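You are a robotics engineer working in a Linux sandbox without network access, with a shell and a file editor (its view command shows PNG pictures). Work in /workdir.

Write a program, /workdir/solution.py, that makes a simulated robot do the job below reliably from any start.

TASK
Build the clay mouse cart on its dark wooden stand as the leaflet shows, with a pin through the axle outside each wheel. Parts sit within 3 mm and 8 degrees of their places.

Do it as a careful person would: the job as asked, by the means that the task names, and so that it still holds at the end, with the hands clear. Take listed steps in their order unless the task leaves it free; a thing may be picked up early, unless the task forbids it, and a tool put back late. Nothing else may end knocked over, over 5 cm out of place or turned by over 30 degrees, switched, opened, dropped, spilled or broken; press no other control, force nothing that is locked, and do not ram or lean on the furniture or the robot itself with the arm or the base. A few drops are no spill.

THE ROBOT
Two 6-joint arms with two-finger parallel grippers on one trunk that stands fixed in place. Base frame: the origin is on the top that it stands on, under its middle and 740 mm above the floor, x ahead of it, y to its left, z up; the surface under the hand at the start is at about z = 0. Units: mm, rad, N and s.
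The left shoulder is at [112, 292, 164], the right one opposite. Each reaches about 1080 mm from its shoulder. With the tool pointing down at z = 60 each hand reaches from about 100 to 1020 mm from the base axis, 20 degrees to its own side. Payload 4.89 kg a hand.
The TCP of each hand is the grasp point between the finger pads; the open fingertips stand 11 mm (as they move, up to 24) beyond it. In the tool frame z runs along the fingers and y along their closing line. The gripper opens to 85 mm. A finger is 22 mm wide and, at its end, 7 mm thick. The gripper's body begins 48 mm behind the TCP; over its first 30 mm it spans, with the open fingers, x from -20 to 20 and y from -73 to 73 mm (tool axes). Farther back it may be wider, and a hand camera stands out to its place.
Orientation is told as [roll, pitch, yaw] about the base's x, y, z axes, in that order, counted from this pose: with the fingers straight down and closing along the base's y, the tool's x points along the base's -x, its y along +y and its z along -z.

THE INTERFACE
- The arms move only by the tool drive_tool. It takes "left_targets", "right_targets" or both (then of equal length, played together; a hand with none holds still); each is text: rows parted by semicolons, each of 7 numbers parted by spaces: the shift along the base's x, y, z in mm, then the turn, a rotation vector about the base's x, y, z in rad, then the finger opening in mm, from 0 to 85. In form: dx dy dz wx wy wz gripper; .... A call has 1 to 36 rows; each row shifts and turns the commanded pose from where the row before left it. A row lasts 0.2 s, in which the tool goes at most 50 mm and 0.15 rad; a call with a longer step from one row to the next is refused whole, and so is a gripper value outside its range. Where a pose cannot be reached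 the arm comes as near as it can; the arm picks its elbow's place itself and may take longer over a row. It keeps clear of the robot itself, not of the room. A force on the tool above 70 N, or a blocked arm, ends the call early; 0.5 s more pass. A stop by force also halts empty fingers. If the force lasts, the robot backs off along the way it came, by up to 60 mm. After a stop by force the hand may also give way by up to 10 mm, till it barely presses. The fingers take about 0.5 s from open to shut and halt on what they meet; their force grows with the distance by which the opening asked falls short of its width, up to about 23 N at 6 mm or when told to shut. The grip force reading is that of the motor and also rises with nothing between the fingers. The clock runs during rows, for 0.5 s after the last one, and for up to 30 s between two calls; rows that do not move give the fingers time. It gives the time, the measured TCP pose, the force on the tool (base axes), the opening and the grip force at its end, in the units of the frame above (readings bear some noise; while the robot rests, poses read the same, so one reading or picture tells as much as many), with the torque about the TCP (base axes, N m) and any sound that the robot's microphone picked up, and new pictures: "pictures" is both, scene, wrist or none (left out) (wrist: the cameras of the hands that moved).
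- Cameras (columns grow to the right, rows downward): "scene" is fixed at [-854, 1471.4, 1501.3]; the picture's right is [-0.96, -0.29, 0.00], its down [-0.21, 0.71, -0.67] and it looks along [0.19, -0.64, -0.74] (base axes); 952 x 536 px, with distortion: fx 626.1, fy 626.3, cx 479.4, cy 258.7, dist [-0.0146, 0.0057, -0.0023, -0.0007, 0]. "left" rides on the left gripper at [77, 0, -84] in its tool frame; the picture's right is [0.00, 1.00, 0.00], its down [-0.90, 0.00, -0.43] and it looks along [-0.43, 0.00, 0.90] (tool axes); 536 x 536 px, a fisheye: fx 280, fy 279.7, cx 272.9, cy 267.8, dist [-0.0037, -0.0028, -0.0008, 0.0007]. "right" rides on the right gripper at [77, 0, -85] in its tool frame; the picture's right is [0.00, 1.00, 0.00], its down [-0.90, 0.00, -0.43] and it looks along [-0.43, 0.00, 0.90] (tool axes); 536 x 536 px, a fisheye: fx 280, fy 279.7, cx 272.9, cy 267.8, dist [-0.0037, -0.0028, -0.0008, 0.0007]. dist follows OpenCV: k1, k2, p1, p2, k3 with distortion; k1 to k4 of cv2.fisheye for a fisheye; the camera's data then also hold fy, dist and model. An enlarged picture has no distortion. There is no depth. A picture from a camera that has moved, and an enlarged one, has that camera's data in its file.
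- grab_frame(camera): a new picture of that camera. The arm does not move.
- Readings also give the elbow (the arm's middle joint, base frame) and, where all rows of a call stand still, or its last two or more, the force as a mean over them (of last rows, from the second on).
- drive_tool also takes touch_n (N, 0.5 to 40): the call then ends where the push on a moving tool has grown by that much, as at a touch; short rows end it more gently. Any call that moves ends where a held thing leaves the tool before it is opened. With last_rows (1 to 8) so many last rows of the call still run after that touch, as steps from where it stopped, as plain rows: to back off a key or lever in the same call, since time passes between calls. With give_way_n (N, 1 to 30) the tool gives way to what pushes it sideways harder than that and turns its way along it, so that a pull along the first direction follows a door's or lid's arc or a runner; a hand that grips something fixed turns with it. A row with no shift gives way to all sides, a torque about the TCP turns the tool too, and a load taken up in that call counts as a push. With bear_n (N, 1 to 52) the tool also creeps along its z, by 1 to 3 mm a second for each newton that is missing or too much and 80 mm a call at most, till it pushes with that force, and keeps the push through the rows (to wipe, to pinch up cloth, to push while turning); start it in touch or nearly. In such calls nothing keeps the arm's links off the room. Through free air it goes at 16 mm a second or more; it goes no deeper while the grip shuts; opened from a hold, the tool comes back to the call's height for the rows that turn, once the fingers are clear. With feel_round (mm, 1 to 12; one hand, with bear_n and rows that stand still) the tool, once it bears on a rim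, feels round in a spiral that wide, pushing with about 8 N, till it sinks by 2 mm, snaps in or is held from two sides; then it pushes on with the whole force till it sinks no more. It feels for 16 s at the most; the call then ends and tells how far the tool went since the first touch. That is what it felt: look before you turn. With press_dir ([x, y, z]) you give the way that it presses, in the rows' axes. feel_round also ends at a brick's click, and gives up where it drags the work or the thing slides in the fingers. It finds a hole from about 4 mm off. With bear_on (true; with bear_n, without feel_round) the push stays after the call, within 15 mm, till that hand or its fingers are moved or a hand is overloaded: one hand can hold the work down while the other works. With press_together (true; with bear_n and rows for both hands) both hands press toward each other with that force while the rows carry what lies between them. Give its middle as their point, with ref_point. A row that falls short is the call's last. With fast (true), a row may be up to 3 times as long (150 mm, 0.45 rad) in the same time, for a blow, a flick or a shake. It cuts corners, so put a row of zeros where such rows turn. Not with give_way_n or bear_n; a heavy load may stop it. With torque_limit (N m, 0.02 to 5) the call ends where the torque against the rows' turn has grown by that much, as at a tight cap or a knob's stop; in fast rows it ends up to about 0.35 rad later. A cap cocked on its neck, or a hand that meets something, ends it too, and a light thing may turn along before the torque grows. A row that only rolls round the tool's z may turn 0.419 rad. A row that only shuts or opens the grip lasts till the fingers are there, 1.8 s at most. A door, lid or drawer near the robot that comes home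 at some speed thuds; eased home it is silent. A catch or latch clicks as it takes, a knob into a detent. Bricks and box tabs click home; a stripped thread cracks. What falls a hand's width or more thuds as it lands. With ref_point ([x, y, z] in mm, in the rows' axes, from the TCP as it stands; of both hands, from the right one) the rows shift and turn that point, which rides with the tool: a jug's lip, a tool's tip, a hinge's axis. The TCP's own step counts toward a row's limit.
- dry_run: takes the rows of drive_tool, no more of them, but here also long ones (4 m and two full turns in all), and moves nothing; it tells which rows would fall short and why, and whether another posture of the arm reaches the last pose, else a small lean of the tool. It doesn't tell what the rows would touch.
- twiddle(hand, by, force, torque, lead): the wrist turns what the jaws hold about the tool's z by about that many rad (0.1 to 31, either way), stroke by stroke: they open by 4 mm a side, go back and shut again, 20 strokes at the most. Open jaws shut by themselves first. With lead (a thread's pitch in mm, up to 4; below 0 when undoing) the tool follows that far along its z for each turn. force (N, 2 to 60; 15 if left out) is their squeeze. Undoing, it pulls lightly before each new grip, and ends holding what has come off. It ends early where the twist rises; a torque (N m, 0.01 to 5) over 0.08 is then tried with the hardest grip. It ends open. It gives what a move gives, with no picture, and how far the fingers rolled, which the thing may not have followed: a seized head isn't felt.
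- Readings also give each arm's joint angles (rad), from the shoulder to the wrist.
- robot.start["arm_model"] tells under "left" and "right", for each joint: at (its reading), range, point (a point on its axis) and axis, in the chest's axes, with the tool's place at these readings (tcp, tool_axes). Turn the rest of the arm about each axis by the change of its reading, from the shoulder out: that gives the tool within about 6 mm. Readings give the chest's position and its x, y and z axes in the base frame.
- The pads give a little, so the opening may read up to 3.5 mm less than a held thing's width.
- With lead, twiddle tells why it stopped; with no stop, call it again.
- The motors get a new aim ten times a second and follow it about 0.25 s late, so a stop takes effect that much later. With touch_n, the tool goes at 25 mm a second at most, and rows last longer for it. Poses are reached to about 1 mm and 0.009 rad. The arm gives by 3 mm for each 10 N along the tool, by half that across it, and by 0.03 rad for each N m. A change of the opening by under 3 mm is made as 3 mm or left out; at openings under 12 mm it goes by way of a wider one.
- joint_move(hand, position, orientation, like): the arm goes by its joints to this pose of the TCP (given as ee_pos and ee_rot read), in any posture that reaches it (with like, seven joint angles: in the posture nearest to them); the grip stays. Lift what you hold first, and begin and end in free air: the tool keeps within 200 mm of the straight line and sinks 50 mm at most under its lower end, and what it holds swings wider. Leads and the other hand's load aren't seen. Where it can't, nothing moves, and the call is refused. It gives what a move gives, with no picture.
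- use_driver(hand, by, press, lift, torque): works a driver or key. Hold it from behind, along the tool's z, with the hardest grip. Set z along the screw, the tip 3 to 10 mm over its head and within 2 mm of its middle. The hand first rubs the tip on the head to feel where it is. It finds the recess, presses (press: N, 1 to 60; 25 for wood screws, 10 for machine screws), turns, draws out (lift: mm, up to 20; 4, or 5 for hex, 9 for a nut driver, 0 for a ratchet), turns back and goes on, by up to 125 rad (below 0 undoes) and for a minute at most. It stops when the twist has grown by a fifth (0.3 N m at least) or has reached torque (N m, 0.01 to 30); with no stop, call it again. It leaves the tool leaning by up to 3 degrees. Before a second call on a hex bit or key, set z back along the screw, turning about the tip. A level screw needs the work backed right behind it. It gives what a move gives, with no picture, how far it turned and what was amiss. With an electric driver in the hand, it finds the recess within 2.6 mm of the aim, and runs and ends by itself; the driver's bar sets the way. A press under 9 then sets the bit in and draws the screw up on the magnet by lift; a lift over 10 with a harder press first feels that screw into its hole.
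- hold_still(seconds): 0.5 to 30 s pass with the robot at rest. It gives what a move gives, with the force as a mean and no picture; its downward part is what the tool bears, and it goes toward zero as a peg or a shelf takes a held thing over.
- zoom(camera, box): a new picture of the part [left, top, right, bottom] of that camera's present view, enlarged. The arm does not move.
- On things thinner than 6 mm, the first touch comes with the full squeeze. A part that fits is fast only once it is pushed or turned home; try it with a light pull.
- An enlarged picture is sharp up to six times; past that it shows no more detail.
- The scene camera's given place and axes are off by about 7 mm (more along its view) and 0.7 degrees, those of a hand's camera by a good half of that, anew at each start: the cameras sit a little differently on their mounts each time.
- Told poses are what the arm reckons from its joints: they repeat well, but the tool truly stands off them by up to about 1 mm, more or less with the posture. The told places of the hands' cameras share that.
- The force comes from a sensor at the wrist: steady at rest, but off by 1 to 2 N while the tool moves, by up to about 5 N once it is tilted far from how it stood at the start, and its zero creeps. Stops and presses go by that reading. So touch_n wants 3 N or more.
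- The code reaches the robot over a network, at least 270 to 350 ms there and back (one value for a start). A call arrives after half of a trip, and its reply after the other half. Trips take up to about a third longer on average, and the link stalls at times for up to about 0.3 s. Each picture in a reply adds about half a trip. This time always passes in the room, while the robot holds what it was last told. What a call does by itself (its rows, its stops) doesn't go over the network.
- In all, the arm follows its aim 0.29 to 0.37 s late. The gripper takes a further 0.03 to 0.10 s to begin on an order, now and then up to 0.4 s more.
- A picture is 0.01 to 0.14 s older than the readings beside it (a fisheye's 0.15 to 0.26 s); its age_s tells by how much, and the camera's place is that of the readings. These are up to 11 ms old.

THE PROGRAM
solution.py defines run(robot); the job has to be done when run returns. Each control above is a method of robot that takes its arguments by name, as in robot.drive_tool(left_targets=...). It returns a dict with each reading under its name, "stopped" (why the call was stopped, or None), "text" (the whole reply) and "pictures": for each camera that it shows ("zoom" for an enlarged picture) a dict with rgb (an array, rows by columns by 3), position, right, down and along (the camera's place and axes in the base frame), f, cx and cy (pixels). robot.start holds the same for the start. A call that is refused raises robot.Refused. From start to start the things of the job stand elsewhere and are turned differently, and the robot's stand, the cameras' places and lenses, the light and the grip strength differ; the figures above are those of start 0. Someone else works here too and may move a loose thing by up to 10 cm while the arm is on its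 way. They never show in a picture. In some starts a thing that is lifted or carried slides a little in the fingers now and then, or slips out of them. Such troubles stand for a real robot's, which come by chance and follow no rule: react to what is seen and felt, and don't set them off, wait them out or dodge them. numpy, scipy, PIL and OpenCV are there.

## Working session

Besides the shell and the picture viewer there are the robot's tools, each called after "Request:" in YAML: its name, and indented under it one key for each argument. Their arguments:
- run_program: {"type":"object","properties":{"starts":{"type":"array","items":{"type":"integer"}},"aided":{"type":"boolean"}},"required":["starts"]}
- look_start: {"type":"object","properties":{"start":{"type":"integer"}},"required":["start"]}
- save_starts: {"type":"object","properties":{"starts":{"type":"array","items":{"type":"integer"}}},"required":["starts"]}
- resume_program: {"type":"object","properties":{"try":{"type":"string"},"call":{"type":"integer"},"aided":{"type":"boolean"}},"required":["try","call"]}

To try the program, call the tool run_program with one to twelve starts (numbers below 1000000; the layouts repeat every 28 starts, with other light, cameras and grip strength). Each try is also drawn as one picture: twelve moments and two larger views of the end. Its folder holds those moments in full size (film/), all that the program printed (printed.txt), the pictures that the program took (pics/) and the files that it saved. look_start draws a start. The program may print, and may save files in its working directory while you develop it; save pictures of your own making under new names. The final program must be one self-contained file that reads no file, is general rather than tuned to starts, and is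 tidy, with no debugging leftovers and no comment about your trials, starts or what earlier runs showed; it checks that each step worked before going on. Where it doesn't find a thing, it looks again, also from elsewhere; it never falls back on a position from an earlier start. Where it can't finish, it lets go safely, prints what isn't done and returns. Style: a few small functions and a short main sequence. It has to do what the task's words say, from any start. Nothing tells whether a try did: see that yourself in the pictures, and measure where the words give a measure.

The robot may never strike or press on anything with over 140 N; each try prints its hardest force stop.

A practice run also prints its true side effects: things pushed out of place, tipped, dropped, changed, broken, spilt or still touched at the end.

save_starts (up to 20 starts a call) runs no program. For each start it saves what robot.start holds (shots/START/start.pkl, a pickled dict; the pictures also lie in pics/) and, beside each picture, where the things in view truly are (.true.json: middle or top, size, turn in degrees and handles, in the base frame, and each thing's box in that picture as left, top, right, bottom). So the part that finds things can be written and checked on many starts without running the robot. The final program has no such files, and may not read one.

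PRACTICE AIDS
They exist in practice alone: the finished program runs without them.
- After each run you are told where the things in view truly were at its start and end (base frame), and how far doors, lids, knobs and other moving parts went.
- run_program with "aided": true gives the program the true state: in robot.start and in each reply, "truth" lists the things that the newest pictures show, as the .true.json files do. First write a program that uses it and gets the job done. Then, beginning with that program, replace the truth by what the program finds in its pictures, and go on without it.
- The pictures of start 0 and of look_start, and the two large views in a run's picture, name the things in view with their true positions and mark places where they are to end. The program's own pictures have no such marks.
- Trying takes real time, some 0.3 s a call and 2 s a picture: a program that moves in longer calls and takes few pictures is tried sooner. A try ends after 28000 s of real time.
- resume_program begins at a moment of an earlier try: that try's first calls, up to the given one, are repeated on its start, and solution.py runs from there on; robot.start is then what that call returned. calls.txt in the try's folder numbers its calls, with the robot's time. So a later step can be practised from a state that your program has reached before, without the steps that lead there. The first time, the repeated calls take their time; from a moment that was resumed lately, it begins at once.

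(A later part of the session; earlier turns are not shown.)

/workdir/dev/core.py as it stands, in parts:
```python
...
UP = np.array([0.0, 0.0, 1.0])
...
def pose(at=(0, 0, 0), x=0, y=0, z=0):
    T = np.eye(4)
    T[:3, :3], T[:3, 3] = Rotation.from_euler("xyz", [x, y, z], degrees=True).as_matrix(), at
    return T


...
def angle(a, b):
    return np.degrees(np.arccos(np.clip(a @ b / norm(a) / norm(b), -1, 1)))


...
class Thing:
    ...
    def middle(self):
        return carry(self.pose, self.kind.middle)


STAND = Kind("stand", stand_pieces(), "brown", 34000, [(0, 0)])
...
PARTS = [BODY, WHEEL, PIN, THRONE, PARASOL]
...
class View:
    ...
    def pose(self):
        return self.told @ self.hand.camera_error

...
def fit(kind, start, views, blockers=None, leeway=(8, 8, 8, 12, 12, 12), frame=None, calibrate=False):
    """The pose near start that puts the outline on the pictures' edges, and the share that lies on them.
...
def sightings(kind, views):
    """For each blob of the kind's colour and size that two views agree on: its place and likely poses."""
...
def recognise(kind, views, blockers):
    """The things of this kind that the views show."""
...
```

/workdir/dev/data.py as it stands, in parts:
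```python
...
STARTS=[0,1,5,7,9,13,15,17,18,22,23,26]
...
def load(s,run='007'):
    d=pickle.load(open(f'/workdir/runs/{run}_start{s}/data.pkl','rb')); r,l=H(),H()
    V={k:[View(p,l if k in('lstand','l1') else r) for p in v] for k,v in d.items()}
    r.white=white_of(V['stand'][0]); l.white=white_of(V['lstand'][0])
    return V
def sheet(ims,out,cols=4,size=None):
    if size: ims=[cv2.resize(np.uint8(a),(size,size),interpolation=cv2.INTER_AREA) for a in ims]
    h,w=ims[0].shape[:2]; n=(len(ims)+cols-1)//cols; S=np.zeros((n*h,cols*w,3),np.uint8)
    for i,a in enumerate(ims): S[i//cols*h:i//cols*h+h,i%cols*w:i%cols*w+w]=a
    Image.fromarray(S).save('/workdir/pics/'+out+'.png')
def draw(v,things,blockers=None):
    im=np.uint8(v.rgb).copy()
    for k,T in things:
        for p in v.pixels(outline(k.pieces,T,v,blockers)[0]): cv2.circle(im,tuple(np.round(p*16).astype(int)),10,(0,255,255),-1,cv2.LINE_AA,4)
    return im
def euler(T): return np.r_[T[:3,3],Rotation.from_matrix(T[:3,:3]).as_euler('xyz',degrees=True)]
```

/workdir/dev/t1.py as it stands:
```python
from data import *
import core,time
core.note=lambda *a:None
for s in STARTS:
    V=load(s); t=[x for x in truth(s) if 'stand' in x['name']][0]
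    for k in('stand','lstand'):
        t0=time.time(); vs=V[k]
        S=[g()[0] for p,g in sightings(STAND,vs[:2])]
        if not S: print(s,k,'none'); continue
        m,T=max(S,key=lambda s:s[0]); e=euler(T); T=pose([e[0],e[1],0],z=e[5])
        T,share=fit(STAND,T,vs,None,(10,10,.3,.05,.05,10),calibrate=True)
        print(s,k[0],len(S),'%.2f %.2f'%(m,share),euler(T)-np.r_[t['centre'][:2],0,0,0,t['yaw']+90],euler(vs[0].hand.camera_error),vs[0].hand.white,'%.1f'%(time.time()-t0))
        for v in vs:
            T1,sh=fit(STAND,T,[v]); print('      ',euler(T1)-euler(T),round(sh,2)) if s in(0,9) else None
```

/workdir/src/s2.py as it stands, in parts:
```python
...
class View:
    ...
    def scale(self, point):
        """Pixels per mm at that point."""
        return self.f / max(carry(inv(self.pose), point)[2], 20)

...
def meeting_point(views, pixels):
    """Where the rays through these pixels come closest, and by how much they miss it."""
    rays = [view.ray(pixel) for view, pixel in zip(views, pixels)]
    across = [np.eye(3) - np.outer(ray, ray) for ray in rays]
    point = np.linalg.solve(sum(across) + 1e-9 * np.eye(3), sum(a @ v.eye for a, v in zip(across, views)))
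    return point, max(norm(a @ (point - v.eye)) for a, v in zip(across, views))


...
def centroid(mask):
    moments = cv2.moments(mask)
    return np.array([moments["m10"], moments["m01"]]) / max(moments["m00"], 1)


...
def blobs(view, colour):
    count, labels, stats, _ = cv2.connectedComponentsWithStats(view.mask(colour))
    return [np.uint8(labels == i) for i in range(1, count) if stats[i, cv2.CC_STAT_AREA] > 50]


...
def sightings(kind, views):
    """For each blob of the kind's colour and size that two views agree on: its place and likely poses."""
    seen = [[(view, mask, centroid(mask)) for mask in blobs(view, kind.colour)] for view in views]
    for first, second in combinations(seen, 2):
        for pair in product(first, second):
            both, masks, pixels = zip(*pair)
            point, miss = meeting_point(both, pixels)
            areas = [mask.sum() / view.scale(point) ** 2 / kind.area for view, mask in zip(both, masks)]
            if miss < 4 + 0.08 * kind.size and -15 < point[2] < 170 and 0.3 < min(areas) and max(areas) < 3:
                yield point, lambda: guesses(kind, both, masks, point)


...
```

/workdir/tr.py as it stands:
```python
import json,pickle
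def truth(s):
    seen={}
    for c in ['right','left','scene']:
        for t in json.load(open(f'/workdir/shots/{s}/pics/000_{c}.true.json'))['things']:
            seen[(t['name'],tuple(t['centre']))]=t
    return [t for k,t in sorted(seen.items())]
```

View /workdir/pics/a.png

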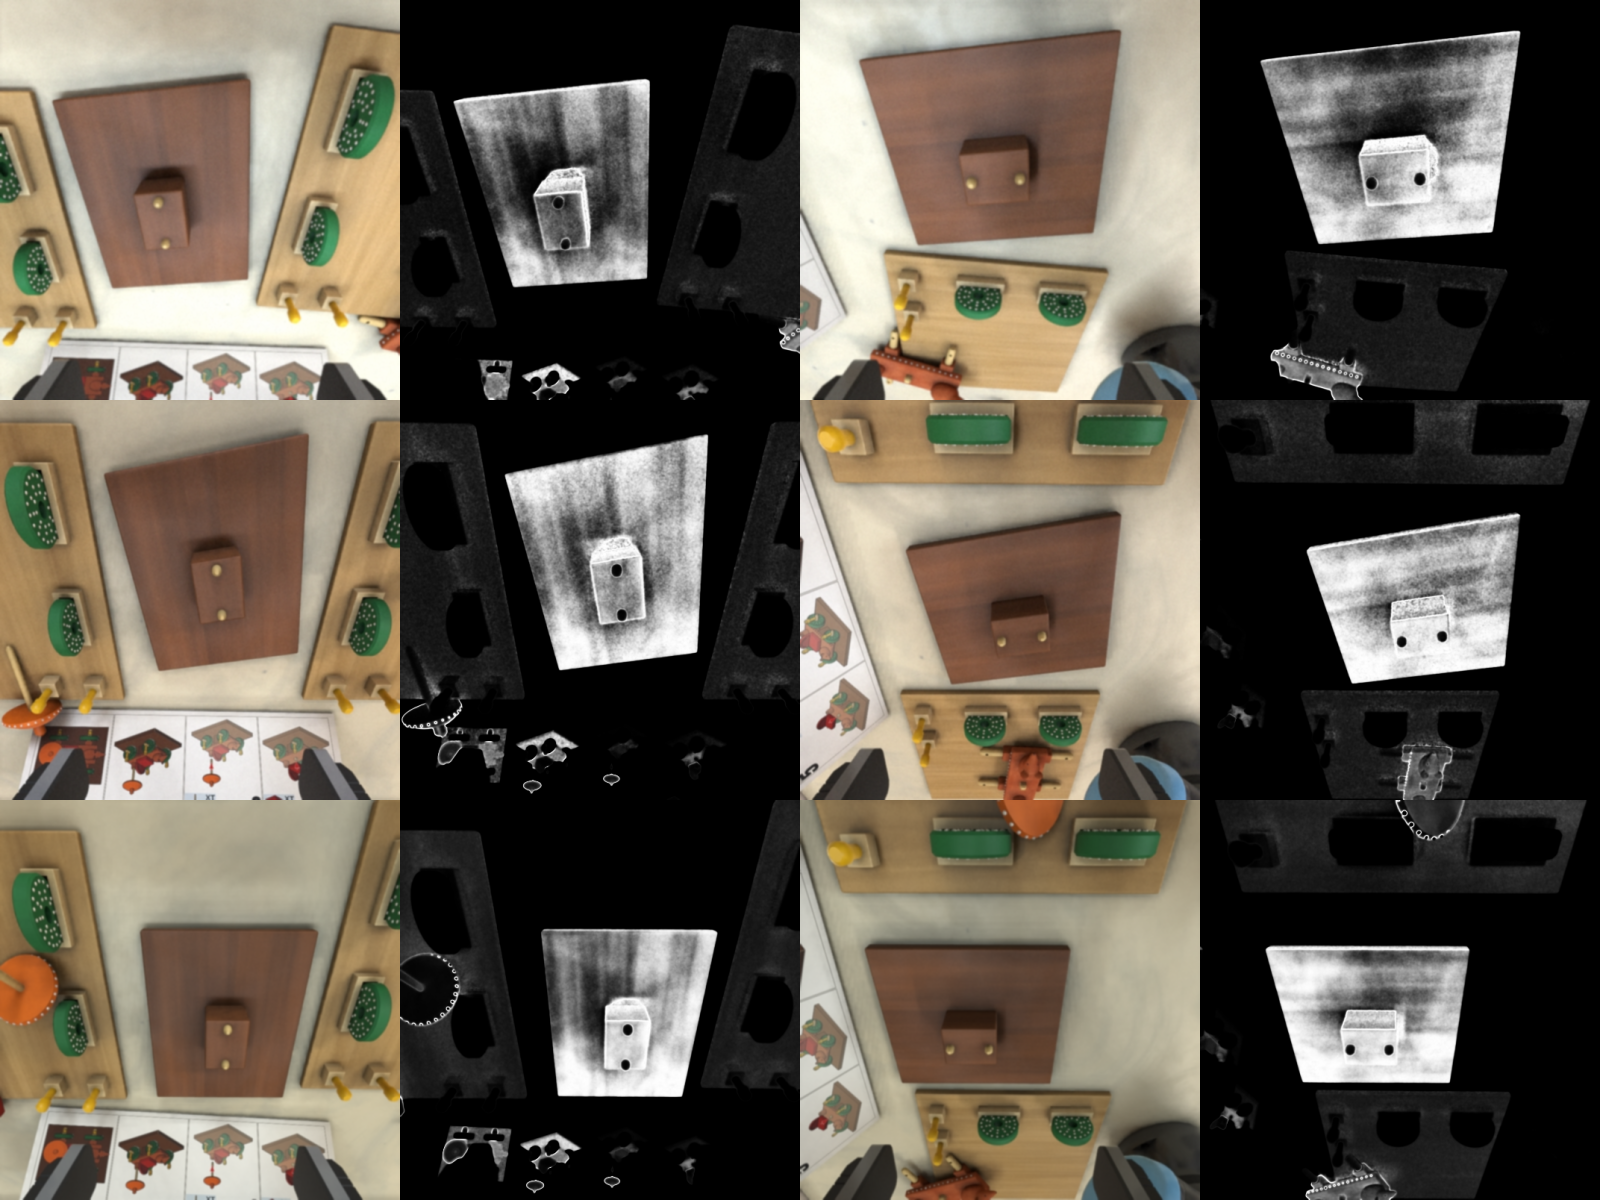

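```bash
cd /workdir/dev; cat > t0.py <<'E'
from data import *
for s in (0,9,22):
    V=load(s); vs=V['stand'][:2]
    ms=[max(blobs(v,'brown'),key=np.sum) for v in vs]
    p,miss=meeting_point(vs,[centroid(m) for m in ms]); print(p,miss,[m.sum()/v.scale(p)**2 for v,m in zip(vs,ms)])
E
python t0.py
```

```text
[340.66  98.18 -65.12] 0.6187177692020513 [np.float64(49675.2951806474), np.float64(54843.17408417041)]
[308.08 162.25 -50.99] 5.871472006991929 [np.float64(50416.679538876044), np.float64(44796.79967488033)]
[372.54 175.56 -43.87] 4.4884386558753695 [np.float64(41567.618821228585), np.float64(40666.419920362765)]
```

```bash
cd /workdir; sed -i 's/and -15 < point\[2\] < 170/and -0.35 * kind.size < point[2] < 170/' src/s2.py; cat src/s[1-4].py > dev/core.py; cd dev; python t1.py
```

```text
0 s 1 0.82 0.93 [-0.57 -0.23  1.11 -0.01 -0.02  0.  ] [ 0.4  -3.43 12.46 -0.09 -0.47 -0.46] [0.02 0.08] 0.1
       [ 0.54 -0.04  0.05 -0.14  0.21 -0.08] 0.82
       [ 0.03  0.05 -0.02  0.12 -0.02  0.02] 0.98
       [ 0.07 -0.15 -0.43 -0.07 -0.07 -0.01] 0.98
       [-0.2  -0.02  0.32  0.13 -0.14 -0.02] 0.97
0 l 1 0.87 0.96 [ 0.35  0.84  1.47  0.02 -0.04 -0.8 ] [-0.36 -0.19  4.77  0.15 -0.17  0.74] [0.02 0.08] 0.1
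       [-0.14  0.14  0.51  0.12 -0.29  0.07] 0.91
       [ 0.27  0.01  0.04  0.28 -0.05 -0.01] 0.98
       [-0.04 -0.42 -0.66 -0.06 -0.17 -0.  ] 0.99
       [-0.52  0.19  0.42 -0.32 -0.48  0.11] 0.99
1 s 1 0.82 0.99 [-0.31 -0.34  1.74 -0.01 -0.01  0.32] [ 0.74 -1.75 -2.68  0.04  0.09  0.33] [0.11 0.15] 0.2
1 l 1 0.91 0.97 [ 0.58  0.51  1.54  0.02 -0.02 -0.06] [ 4.44 -1.23  1.55  0.05 -0.29 -0.06] [0.05 0.14] 0.2
5 s 1 0.88 0.95 [ 0.27 -0.5   1.19  0.01 -0.02 -0.02] [-1.36  2.33 -3.73  0.36  0.18  0.28] [0.06 0.12] 0.2
5 l 1 0.89 0.94 [ 2.21  1.52  0.95  0.05 -0.   -1.24] [ 1.91  5.9   8.58  0.69 -0.04  1.35] [0.04 0.05] 0.2
7 s 1 0.90 0.98 [-0.51  0.22  1.66 -0.02 -0.   -0.19] [-0.36 -0.26  0.77  0.38 -0.34  0.  ] [0.05 0.15] 0.2
7 l 1 0.90 0.98 [ 0.11 -0.35  1.48 -0.02 -0.01 -0.26] [ 1.14 -3.7   0.6   0.1  -0.32  0.1 ] [0.02 0.13] 0.2
9 s 1 0.90 0.98 [-0.31 -1.1   1.34 -0.   -0.02 -0.16] [ 2.91 -0.69  1.   -0.15 -0.14 -0.19] [0.06 0.12] 0.2
       [-0.14 -0.04  0.22 -0.09 -0.05 -0.01] 0.99
       [ 0.08  0.47 -0.18  0.11 -0.18  0.02] 0.99
       [ 0.14 -0.06 -0.14 -0.05  0.01 -0.  ] 0.99
       [-0.16 -0.21  0.27  0.05 -0.13 -0.04] 0.98
9 l 1 0.88 0.98 [ 0.31 -0.33  1.19  0.01 -0.02 -0.01] [ 0.02  4.89 -7.52  0.11  0.51 -0.23] [0.05 0.14] 0.2
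       [-0.27  0.14  0.11 -0.14 -0.14 -0.02] 0.98
       [ 0.34  0.43 -0.23  0.22 -0.25  0.  ] 0.98
       [ 0.1  -0.16 -0.19 -0.12  0.03  0.01] 0.99
       [ 0.07 -0.4   0.56  0.1  -0.13 -0.04] 0.99
13 s 1 0.88 0.96 [-0.33 -0.23  1.27  0.02 -0.03  0.56] [ 0.92 -3.29 -0.23  0.11  0.71 -0.55] [-0.02  0.1 ] 0.2
13 l 1 0.86 0.97 [-0.56 -1.4   1.45 -0.01 -0.01 -0.11] [ 0.54 -0.17  1.59 -0.17  0.1  -0.03] [-0.   0.1] 0.1
15 s 1 0.87 0.99 [ 0.13 -0.28  1.44  0.01  0.    0.31] [ 5.79  0.78 -4.5  -0.17 -0.34 -0.57] [-0.02  0.1 ] 0.2
15 l 1 0.85 0.97 [ 0.73  0.29  1.08  0.01 -0.01  0.4 ] [ -3.53   0.52 -12.29  -0.33  -0.3   -0.26] [0.02 0.13] 0.2
17 s 1 0.84 0.98 [-0.39 -0.98  1.29 -0.01  0.    0.94] [ 1.51 -2.8  13.75 -0.1   0.41 -0.34] [-0.01  0.13] 0.2
17 l 1 0.94 0.99 [-0.21 -0.94  1.31 -0.01 -0.    0.8 ] [ 0.02 -0.76  1.73  0.08  0.13 -0.18] [0.01 0.13] 0.2
18 s 1 0.84 0.97 [ 0.3  -0.37  1.21 -0.   -0.02 -0.27] [ 5.35  2.44  4.2  -0.16  0.01 -0.05] [0.09 0.18] 0.1
18 l 1 0.82 0.96 [ 0.42  0.46  1.04 -0.02 -0.02 -0.49] [ 7.64 -1.77 -5.46  0.04 -0.16  0.23] [0.08 0.2 ] 0.2
22 s 1 0.88 0.97 [-0.71 -0.17  1.13  0.01 -0.01 -0.24] [ 2.37 -0.38 -7.02 -0.14 -0.09 -0.21] [0.03 0.14] 0.2
22 l 1 0.94 0.99 [ 0.57 -0.14  0.92  0.01 -0.01 -0.05] [ 3.72 -0.88  4.56 -0.23 -0.47 -0.  ] [0.02 0.13] 0.2
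23 s 1 0.89 0.96 [ 0.2  -0.97  1.51 -0.03  0.01  0.14] [-1.17 -2.38  0.56  0.12  0.11 -0.61] [-0.06  0.05] 0.1
23 l 1 0.92 0.91 [-0.29 -0.24  1.08 -0.01 -0.01  0.16] [-1.61  0.86 -4.85 -0.35  0.14  0.25] [-0.03  0.08] 0.1
26 s 1 0.86 0.96 [-0.08  0.85  0.45  0.01 -0.   -0.11] [-1.03 -3.08 -1.12  0.16  0.16 -0.46] [0.01 0.08] 0.2
26 l 1 0.91 0.95 [-1.3   0.71  1.27  0.   -0.   -0.14] [-1.83 -1.35  2.11  0.02  0.19  0.25] [0.02 0.09] 0.2
```

```bash
cd /workdir/dev; cat > t0.py <<'E'
from data import *
V=load(0)
for k in V:
    for v in V[k]: print(k,v.f,v.centre,v.rgb.shape,euler(v.told))
for t in truth(0): print(t)
E
python t0.py; ls ../runs | head -30; ls ../runs/00[1-6]*/pics | head -50
```

```text
stand 400.3 [267.6 393.7] (536, 536, 3) [227.2  139.4  330.6  143.09  -0.06  90.  ]
stand 400.3 [267.6 393.7] (536, 536, 3) [ 339.3    -0.1   319.5   137.86    0.02 -179.99]
stand 400.3 [267.6 393.7] (536, 536, 3) [339.7  279.6  320.1  137.99  -0.27  -0.05]
stand 400.3 [267.6 393.7] (536, 536, 3) [453.4  139.9  330.4  177.48 -14.26 133.15]
leaflet 343.3 [267.6 377.4] (536, 536, 3) [401.6  257.   427.1  126.29 -13.36  43.71]
leaflet 343.3 [267.6 377.4] (536, 536, 3) [401.8   23.1  426.9  126.41 -14.89 100.4 ]
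r1 293.1 [267.6 364.4] (536, 536, 3) [342.1   63.2  356.3  159.46  24.99  88.29]
r1 293.1 [267.6 364.4] (536, 536, 3) [ 469.   -152.4   367.4  -179.03   -9.51   86.71]
r2 293.1 [267.6 364.4] (536, 536, 3) [ 452.5  -137.6   357.1   159.57   24.68   88.52]
lstand 400.3 [267.6 393.7] (536, 536, 3) [226.9  140.1  329.7  142.72   0.07  90.  ]
lstand 400.3 [267.6 393.7] (536, 536, 3) [340.5    0.4  319.3  138.09  -0.02 179.97]
lstand 400.3 [267.6 393.7] (536, 536, 3) [339.7  279.3  318.5  138.01  -0.08   0.05]
lstand 400.3 [267.6 393.7] (536, 536, 3) [452.9  140.   330.1  177.25 -13.87 133.14]
l1 293.1 [267.6 364.4] (536, 536, 3) [353.7  542.   355.4  159.62  24.82  88.48]
l1 293.1 [267.6 364.4] (536, 536, 3) [250.1  315.2  361.3  142.57 -11.05  94.17]
l1 293.1 [267.6 364.4] (536, 536, 3) [ 480.    327.3   366.4  -178.85   -9.48   86.69]
{'name': 'cart body', 'centre': [472.0, 445.0, 45.0], 'size': [154.0, 176.0, 71.0], 'yaw': -107.0, 'tilt': 7, 'foot_top_z': [-2.0, 92.0], 'box': [142, 234, 200, 274]}
{'name': 'cart body board', 'centre': [358.0, 370.0, 16.0], 'size': [290.0, 280.0, 32.0], 'yaw': -95.0, 'tilt': 0, 'foot_top_z': [0.0, 32.0], 'box': [153, 207, 262, 293]}
{'name': 'cloth', 'centre': [376.0, 702.0, 26.0], 'corners': [[321.0, 599.0, 1.0], [340.0, 572.0, 15.0], [438.0, 711.0, 33.0], [333.0, 795.0, 10.0]], 'top_z': 83.0, 'own_corners': [[373.0, 703.0, 1.0], [333.0, 795.0, 10.0], [325.0, 652.0, 16.0], [321.0, 599.0, 1.0]], 'lies_open': 0.2, 'box': [121, 293, 189, 354]}
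{'name': 'green wheel', 'centre': [264.0, 269.0, 41.0], 'size': [58.0, 58.0, 14.0], 'yaw': 175.0, 'tilt': 90, 'foot_top_z': [11.0, 72.0], 'box': [248, 217, 261, 230]}
{'name': 'green wheel', 'centre': [304.0, -45.0, 41.0], 'size': [58.0, 58.0, 14.0], 'yaw': -180.0, 'tilt': 90, 'foot_top_z': [11.0, 72.0], 'box': [284, 157, 298, 169]}
{'name': 'green wheel', 'centre': [369.0, 259.0, 41.0], 'size': [58.0, 58.0, 14.0], 'yaw': 175.0, 'tilt': 90, 'foot_top_z': [11.0, 72.0], 'box': [222, 209, 238, 223]}
{'name': 'green wheel', 'centre': [409.0, -45.0, 41.0], 'size': [58.0, 58.0, 14.0], 'yaw': -180.0, 'tilt': 90, 'foot_top_z': [11.0, 72.0]}
{'name': 'leaflet', 'centre': [660.0, 117.0, 133.0], 'size': [420.0, 193.0, 265.0], 'yaw': -92.0, 'tilt': 0, 'foot_top_z': [0.0, 265.0], 'box': [106, 85, 238, 227]}
{'name': 'orange parasol', 'centre': [460.0, -343.0, 46.0], 'size': [72.0, 72.0, 124.0], 'yaw': -89.0, 'tilt': 135, 'foot_top_z': [-29.0, 121.0], 'box': [278, 100, 299, 122]}
{'name': 'parasol board', 'centre': [388.0, -115.0, 17.0], 'size': [210.0, 280.0, 34.0], 'yaw': -90.0, 'tilt': 0, 'foot_top_z': [0.0, 34.0], 'box': [233, 135, 327, 181]}
{'name': 'red throne', 'centre': [293.0, -101.0, 38.0], 'size': [50.0, 50.0, 52.0], 'yaw': 144.0, 'tilt': 0, 'foot_top_z': [12.0, 64.0], 'box': [292, 147, 310, 166]}
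{'name': 'wooden cart stand', 'centre': [346.0, 103.0, 35.0], 'size': [170.0, 200.0, 69.0], 'yaw': -85.0, 'tilt': 0, 'foot_top_z': [0.0, 70.0], 'box': [224, 174, 298, 214]}
{'name': 'yellow pin', 'centre': [456.0, 245.0, 42.0], 'size': [13.0, 13.0, 56.0], 'yaw': -95.0, 'tilt': 0, 'foot_top_z': [14.0, 70.0], 'box': [205, 201, 212, 211]}
{'name': 'yellow pin', 'centre': [462.0, 300.0, 42.0], 'size': [13.0, 13.0, 56.0], 'yaw': -95.0, 'tilt': 0, 'foot_top_z': [14.0, 70.0], 'box': [194, 212, 201, 222]}
{'name': 'yellow pin', 'centre': [498.0, -95.0, 42.0], 'size': [13.0, 13.0, 56.0], 'yaw': -90.0, 'tilt': 0, 'foot_top_z': [14.0, 70.0]}
{'name': 'yellow pin', 'centre': [498.0, -40.0, 42.0], 'size': [13.0, 13.0, 56.0], 'yaw': -90.0, 'tilt': 0, 'foot_top_z': [14.0, 70.0], 'box': [238, 148, 244, 158]}
002_start1
004_start2
005_start2
006_start11
007_start0
007_start1
007_start13
007_start15
007_start17
007_start18
007_start22
007_start23
007_start26
007_start5
007_start7
007_start9
../runs/002_start1/pics:
000_left.json
000_left.png
000_right.json
000_right.png
000_scene.json
000_scene.png

../runs/004_start2/pics:
000_left.json
000_left.png
000_right.json
000_right.png
000_scene.json
000_scene.png
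005_right.json
005_right.png
006_zoom.json
006_zoom.png
007_zoom.json
007_zoom.png
008_zoom.json
008_zoom.png
009_zoom.json
009_zoom.png
010_zoom.json
010_zoom.png
011_zoom.json
011_zoom.png
012_zoom.json
012_zoom.png
013_zoom.json
013_zoom.png
014_zoom.json
014_zoom.png

../runs/005_start2/pics:
000_left.json
000_left.png
000_right.json
000_right.png
000_scene.json
000_scene.png
005_zoom.json
005_zoom.png
006_zoom.json
006_zoom.png
007_zoom.json
007_zoom.png
008_zoom.json
```

```bash
cd /workdir/dev; cat >> data.py <<'E'
NAMES={'body':'cart body','wheel':'green wheel','pin':'yellow pin','throne':'red throne','parasol':'orange parasol'}
def calibrated(s):
    V=load(s)
    for k in('stand','lstand'):
        vs=V[k]; m,T=max([g()[0] for p,g in sightings(STAND,vs[:2])],key=lambda s:s[0]); e=euler(T)
        V['T'+k]=fit(STAND,pose([e[0],e[1],1],z=e[5]),vs,None,(10,10,1,.05,.05,10),calibrate=True)[0]
    return V
E
cat > t2.py <<'E'
from data import *
import core,time
log=[]
core.note=lambda *a:log.append(a)
for s in map(int,sys.argv[1:]) if sys.argv[1:] else STARTS:
    V=calibrated(s); tr=truth(s); t0=time.time(); out=[]; ims=[]
    for vs in (V['r1']+V['r2'],V['l1']):
        found=[]
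        for k in PARTS:
            log.clear()
            for th in recognise(k,vs,None):
                c=[t for t in tr if t['name']==NAMES[k.name]]
                t=min(c,key=lambda t:norm(th.middle-t['centre'])); d=norm(th.middle-t['centre']); t['hit']=1
                tilt=angle(th.pose[:3,2],UP); found.append((k,th.pose))
                if d>2.5 or abs(tilt-t['tilt'])>4: out.append(f"{k.name} d={d:.1f} tilt {tilt:.0f}/{t['tilt']} at {th.middle.round()}")
        ims+=[draw(v,found) for v in vs]
    print(s,'%.0fs'%(time.time()-t0),out,'MISSED',[(t['name'],t['centre']) for t in tr if t['name'] in NAMES.values() and 'hit' not in t])
    sheet(ims,f's{s}',3)
E
python t2.py
```

```text
0 7s ['pin d=5.7 tilt 3/0 at [498. -96.  48.]', 'parasol d=3.7 tilt 134/135 at [ 458. -345.   43.]', 'wheel d=2.9 tilt 94/90 at [367. 258.  41.]'] MISSED []
1 9s ['wheel d=2.4 tilt 94/81 at [358.   9.  41.]', 'parasol d=3.3 tilt 68/70 at [338. -56.  33.]'] MISSED []
5 7s ['parasol d=5.6 tilt 144/150 at [493. -83.  55.]', 'body d=4.7 tilt 1/0 at [324. 496.  50.]', 'wheel d=6.4 tilt 90/90 at [231. 310.  38.]', 'wheel d=3.1 tilt 91/90 at [337. 304.  40.]', 'pin d=3.5 tilt 2/0 at [424. 294.  43.]', 'pin d=2.6 tilt 2/0 at [427. 350.  43.]'] MISSED []
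7 9s ['parasol d=456.4 tilt 68/135 at [ 651. -582.   32.]'] MISSED []
9 11s ['parasol d=11.3 tilt 69/78 at [456. -77.  17.]'] MISSED []
13 8s ['throne d=2.7 tilt 3/0 at [203. -98.  36.]', 'parasol d=2.6 tilt 114/118 at [506. -72.  43.]'] MISSED []
15 10s ['pin d=4.4 tilt 1/0 at [397.  11.  46.]', 'throne d=2.6 tilt 2/0 at [160. -95.  36.]', 'parasol d=5.0 tilt 72/77 at [426. -91.  24.]'] MISSED [('cart body', [391.0, 495.0, 48.0])]
17 8s ['wheel d=2.6 tilt 91/90 at [260. 301.  41.]'] MISSED [('green wheel', [352.0, 6.0, 41.0])]
18 12s ['parasol d=5.2 tilt 112/115 at [353. -60.  52.]'] MISSED [('green wheel', [360.0, 8.0, 42.0])]
22 7s [] MISSED []
23 8s ['wheel d=2.3 tilt 94/90 at [307. 262.  41.]'] MISSED []
26 11s ['wheel d=6.1 tilt 92/90 at [362.   4.  47.]', 'throne d=0.7 tilt 6/0 at [ 275. -109.   39.]', 'parasol d=640.6 tilt 64/135 at [ 660. -583.   25.]'] MISSED [('cart body', [227.0, 462.0, 48.0]), ('green wheel', [257.0, 6.0, 41.0])]
```

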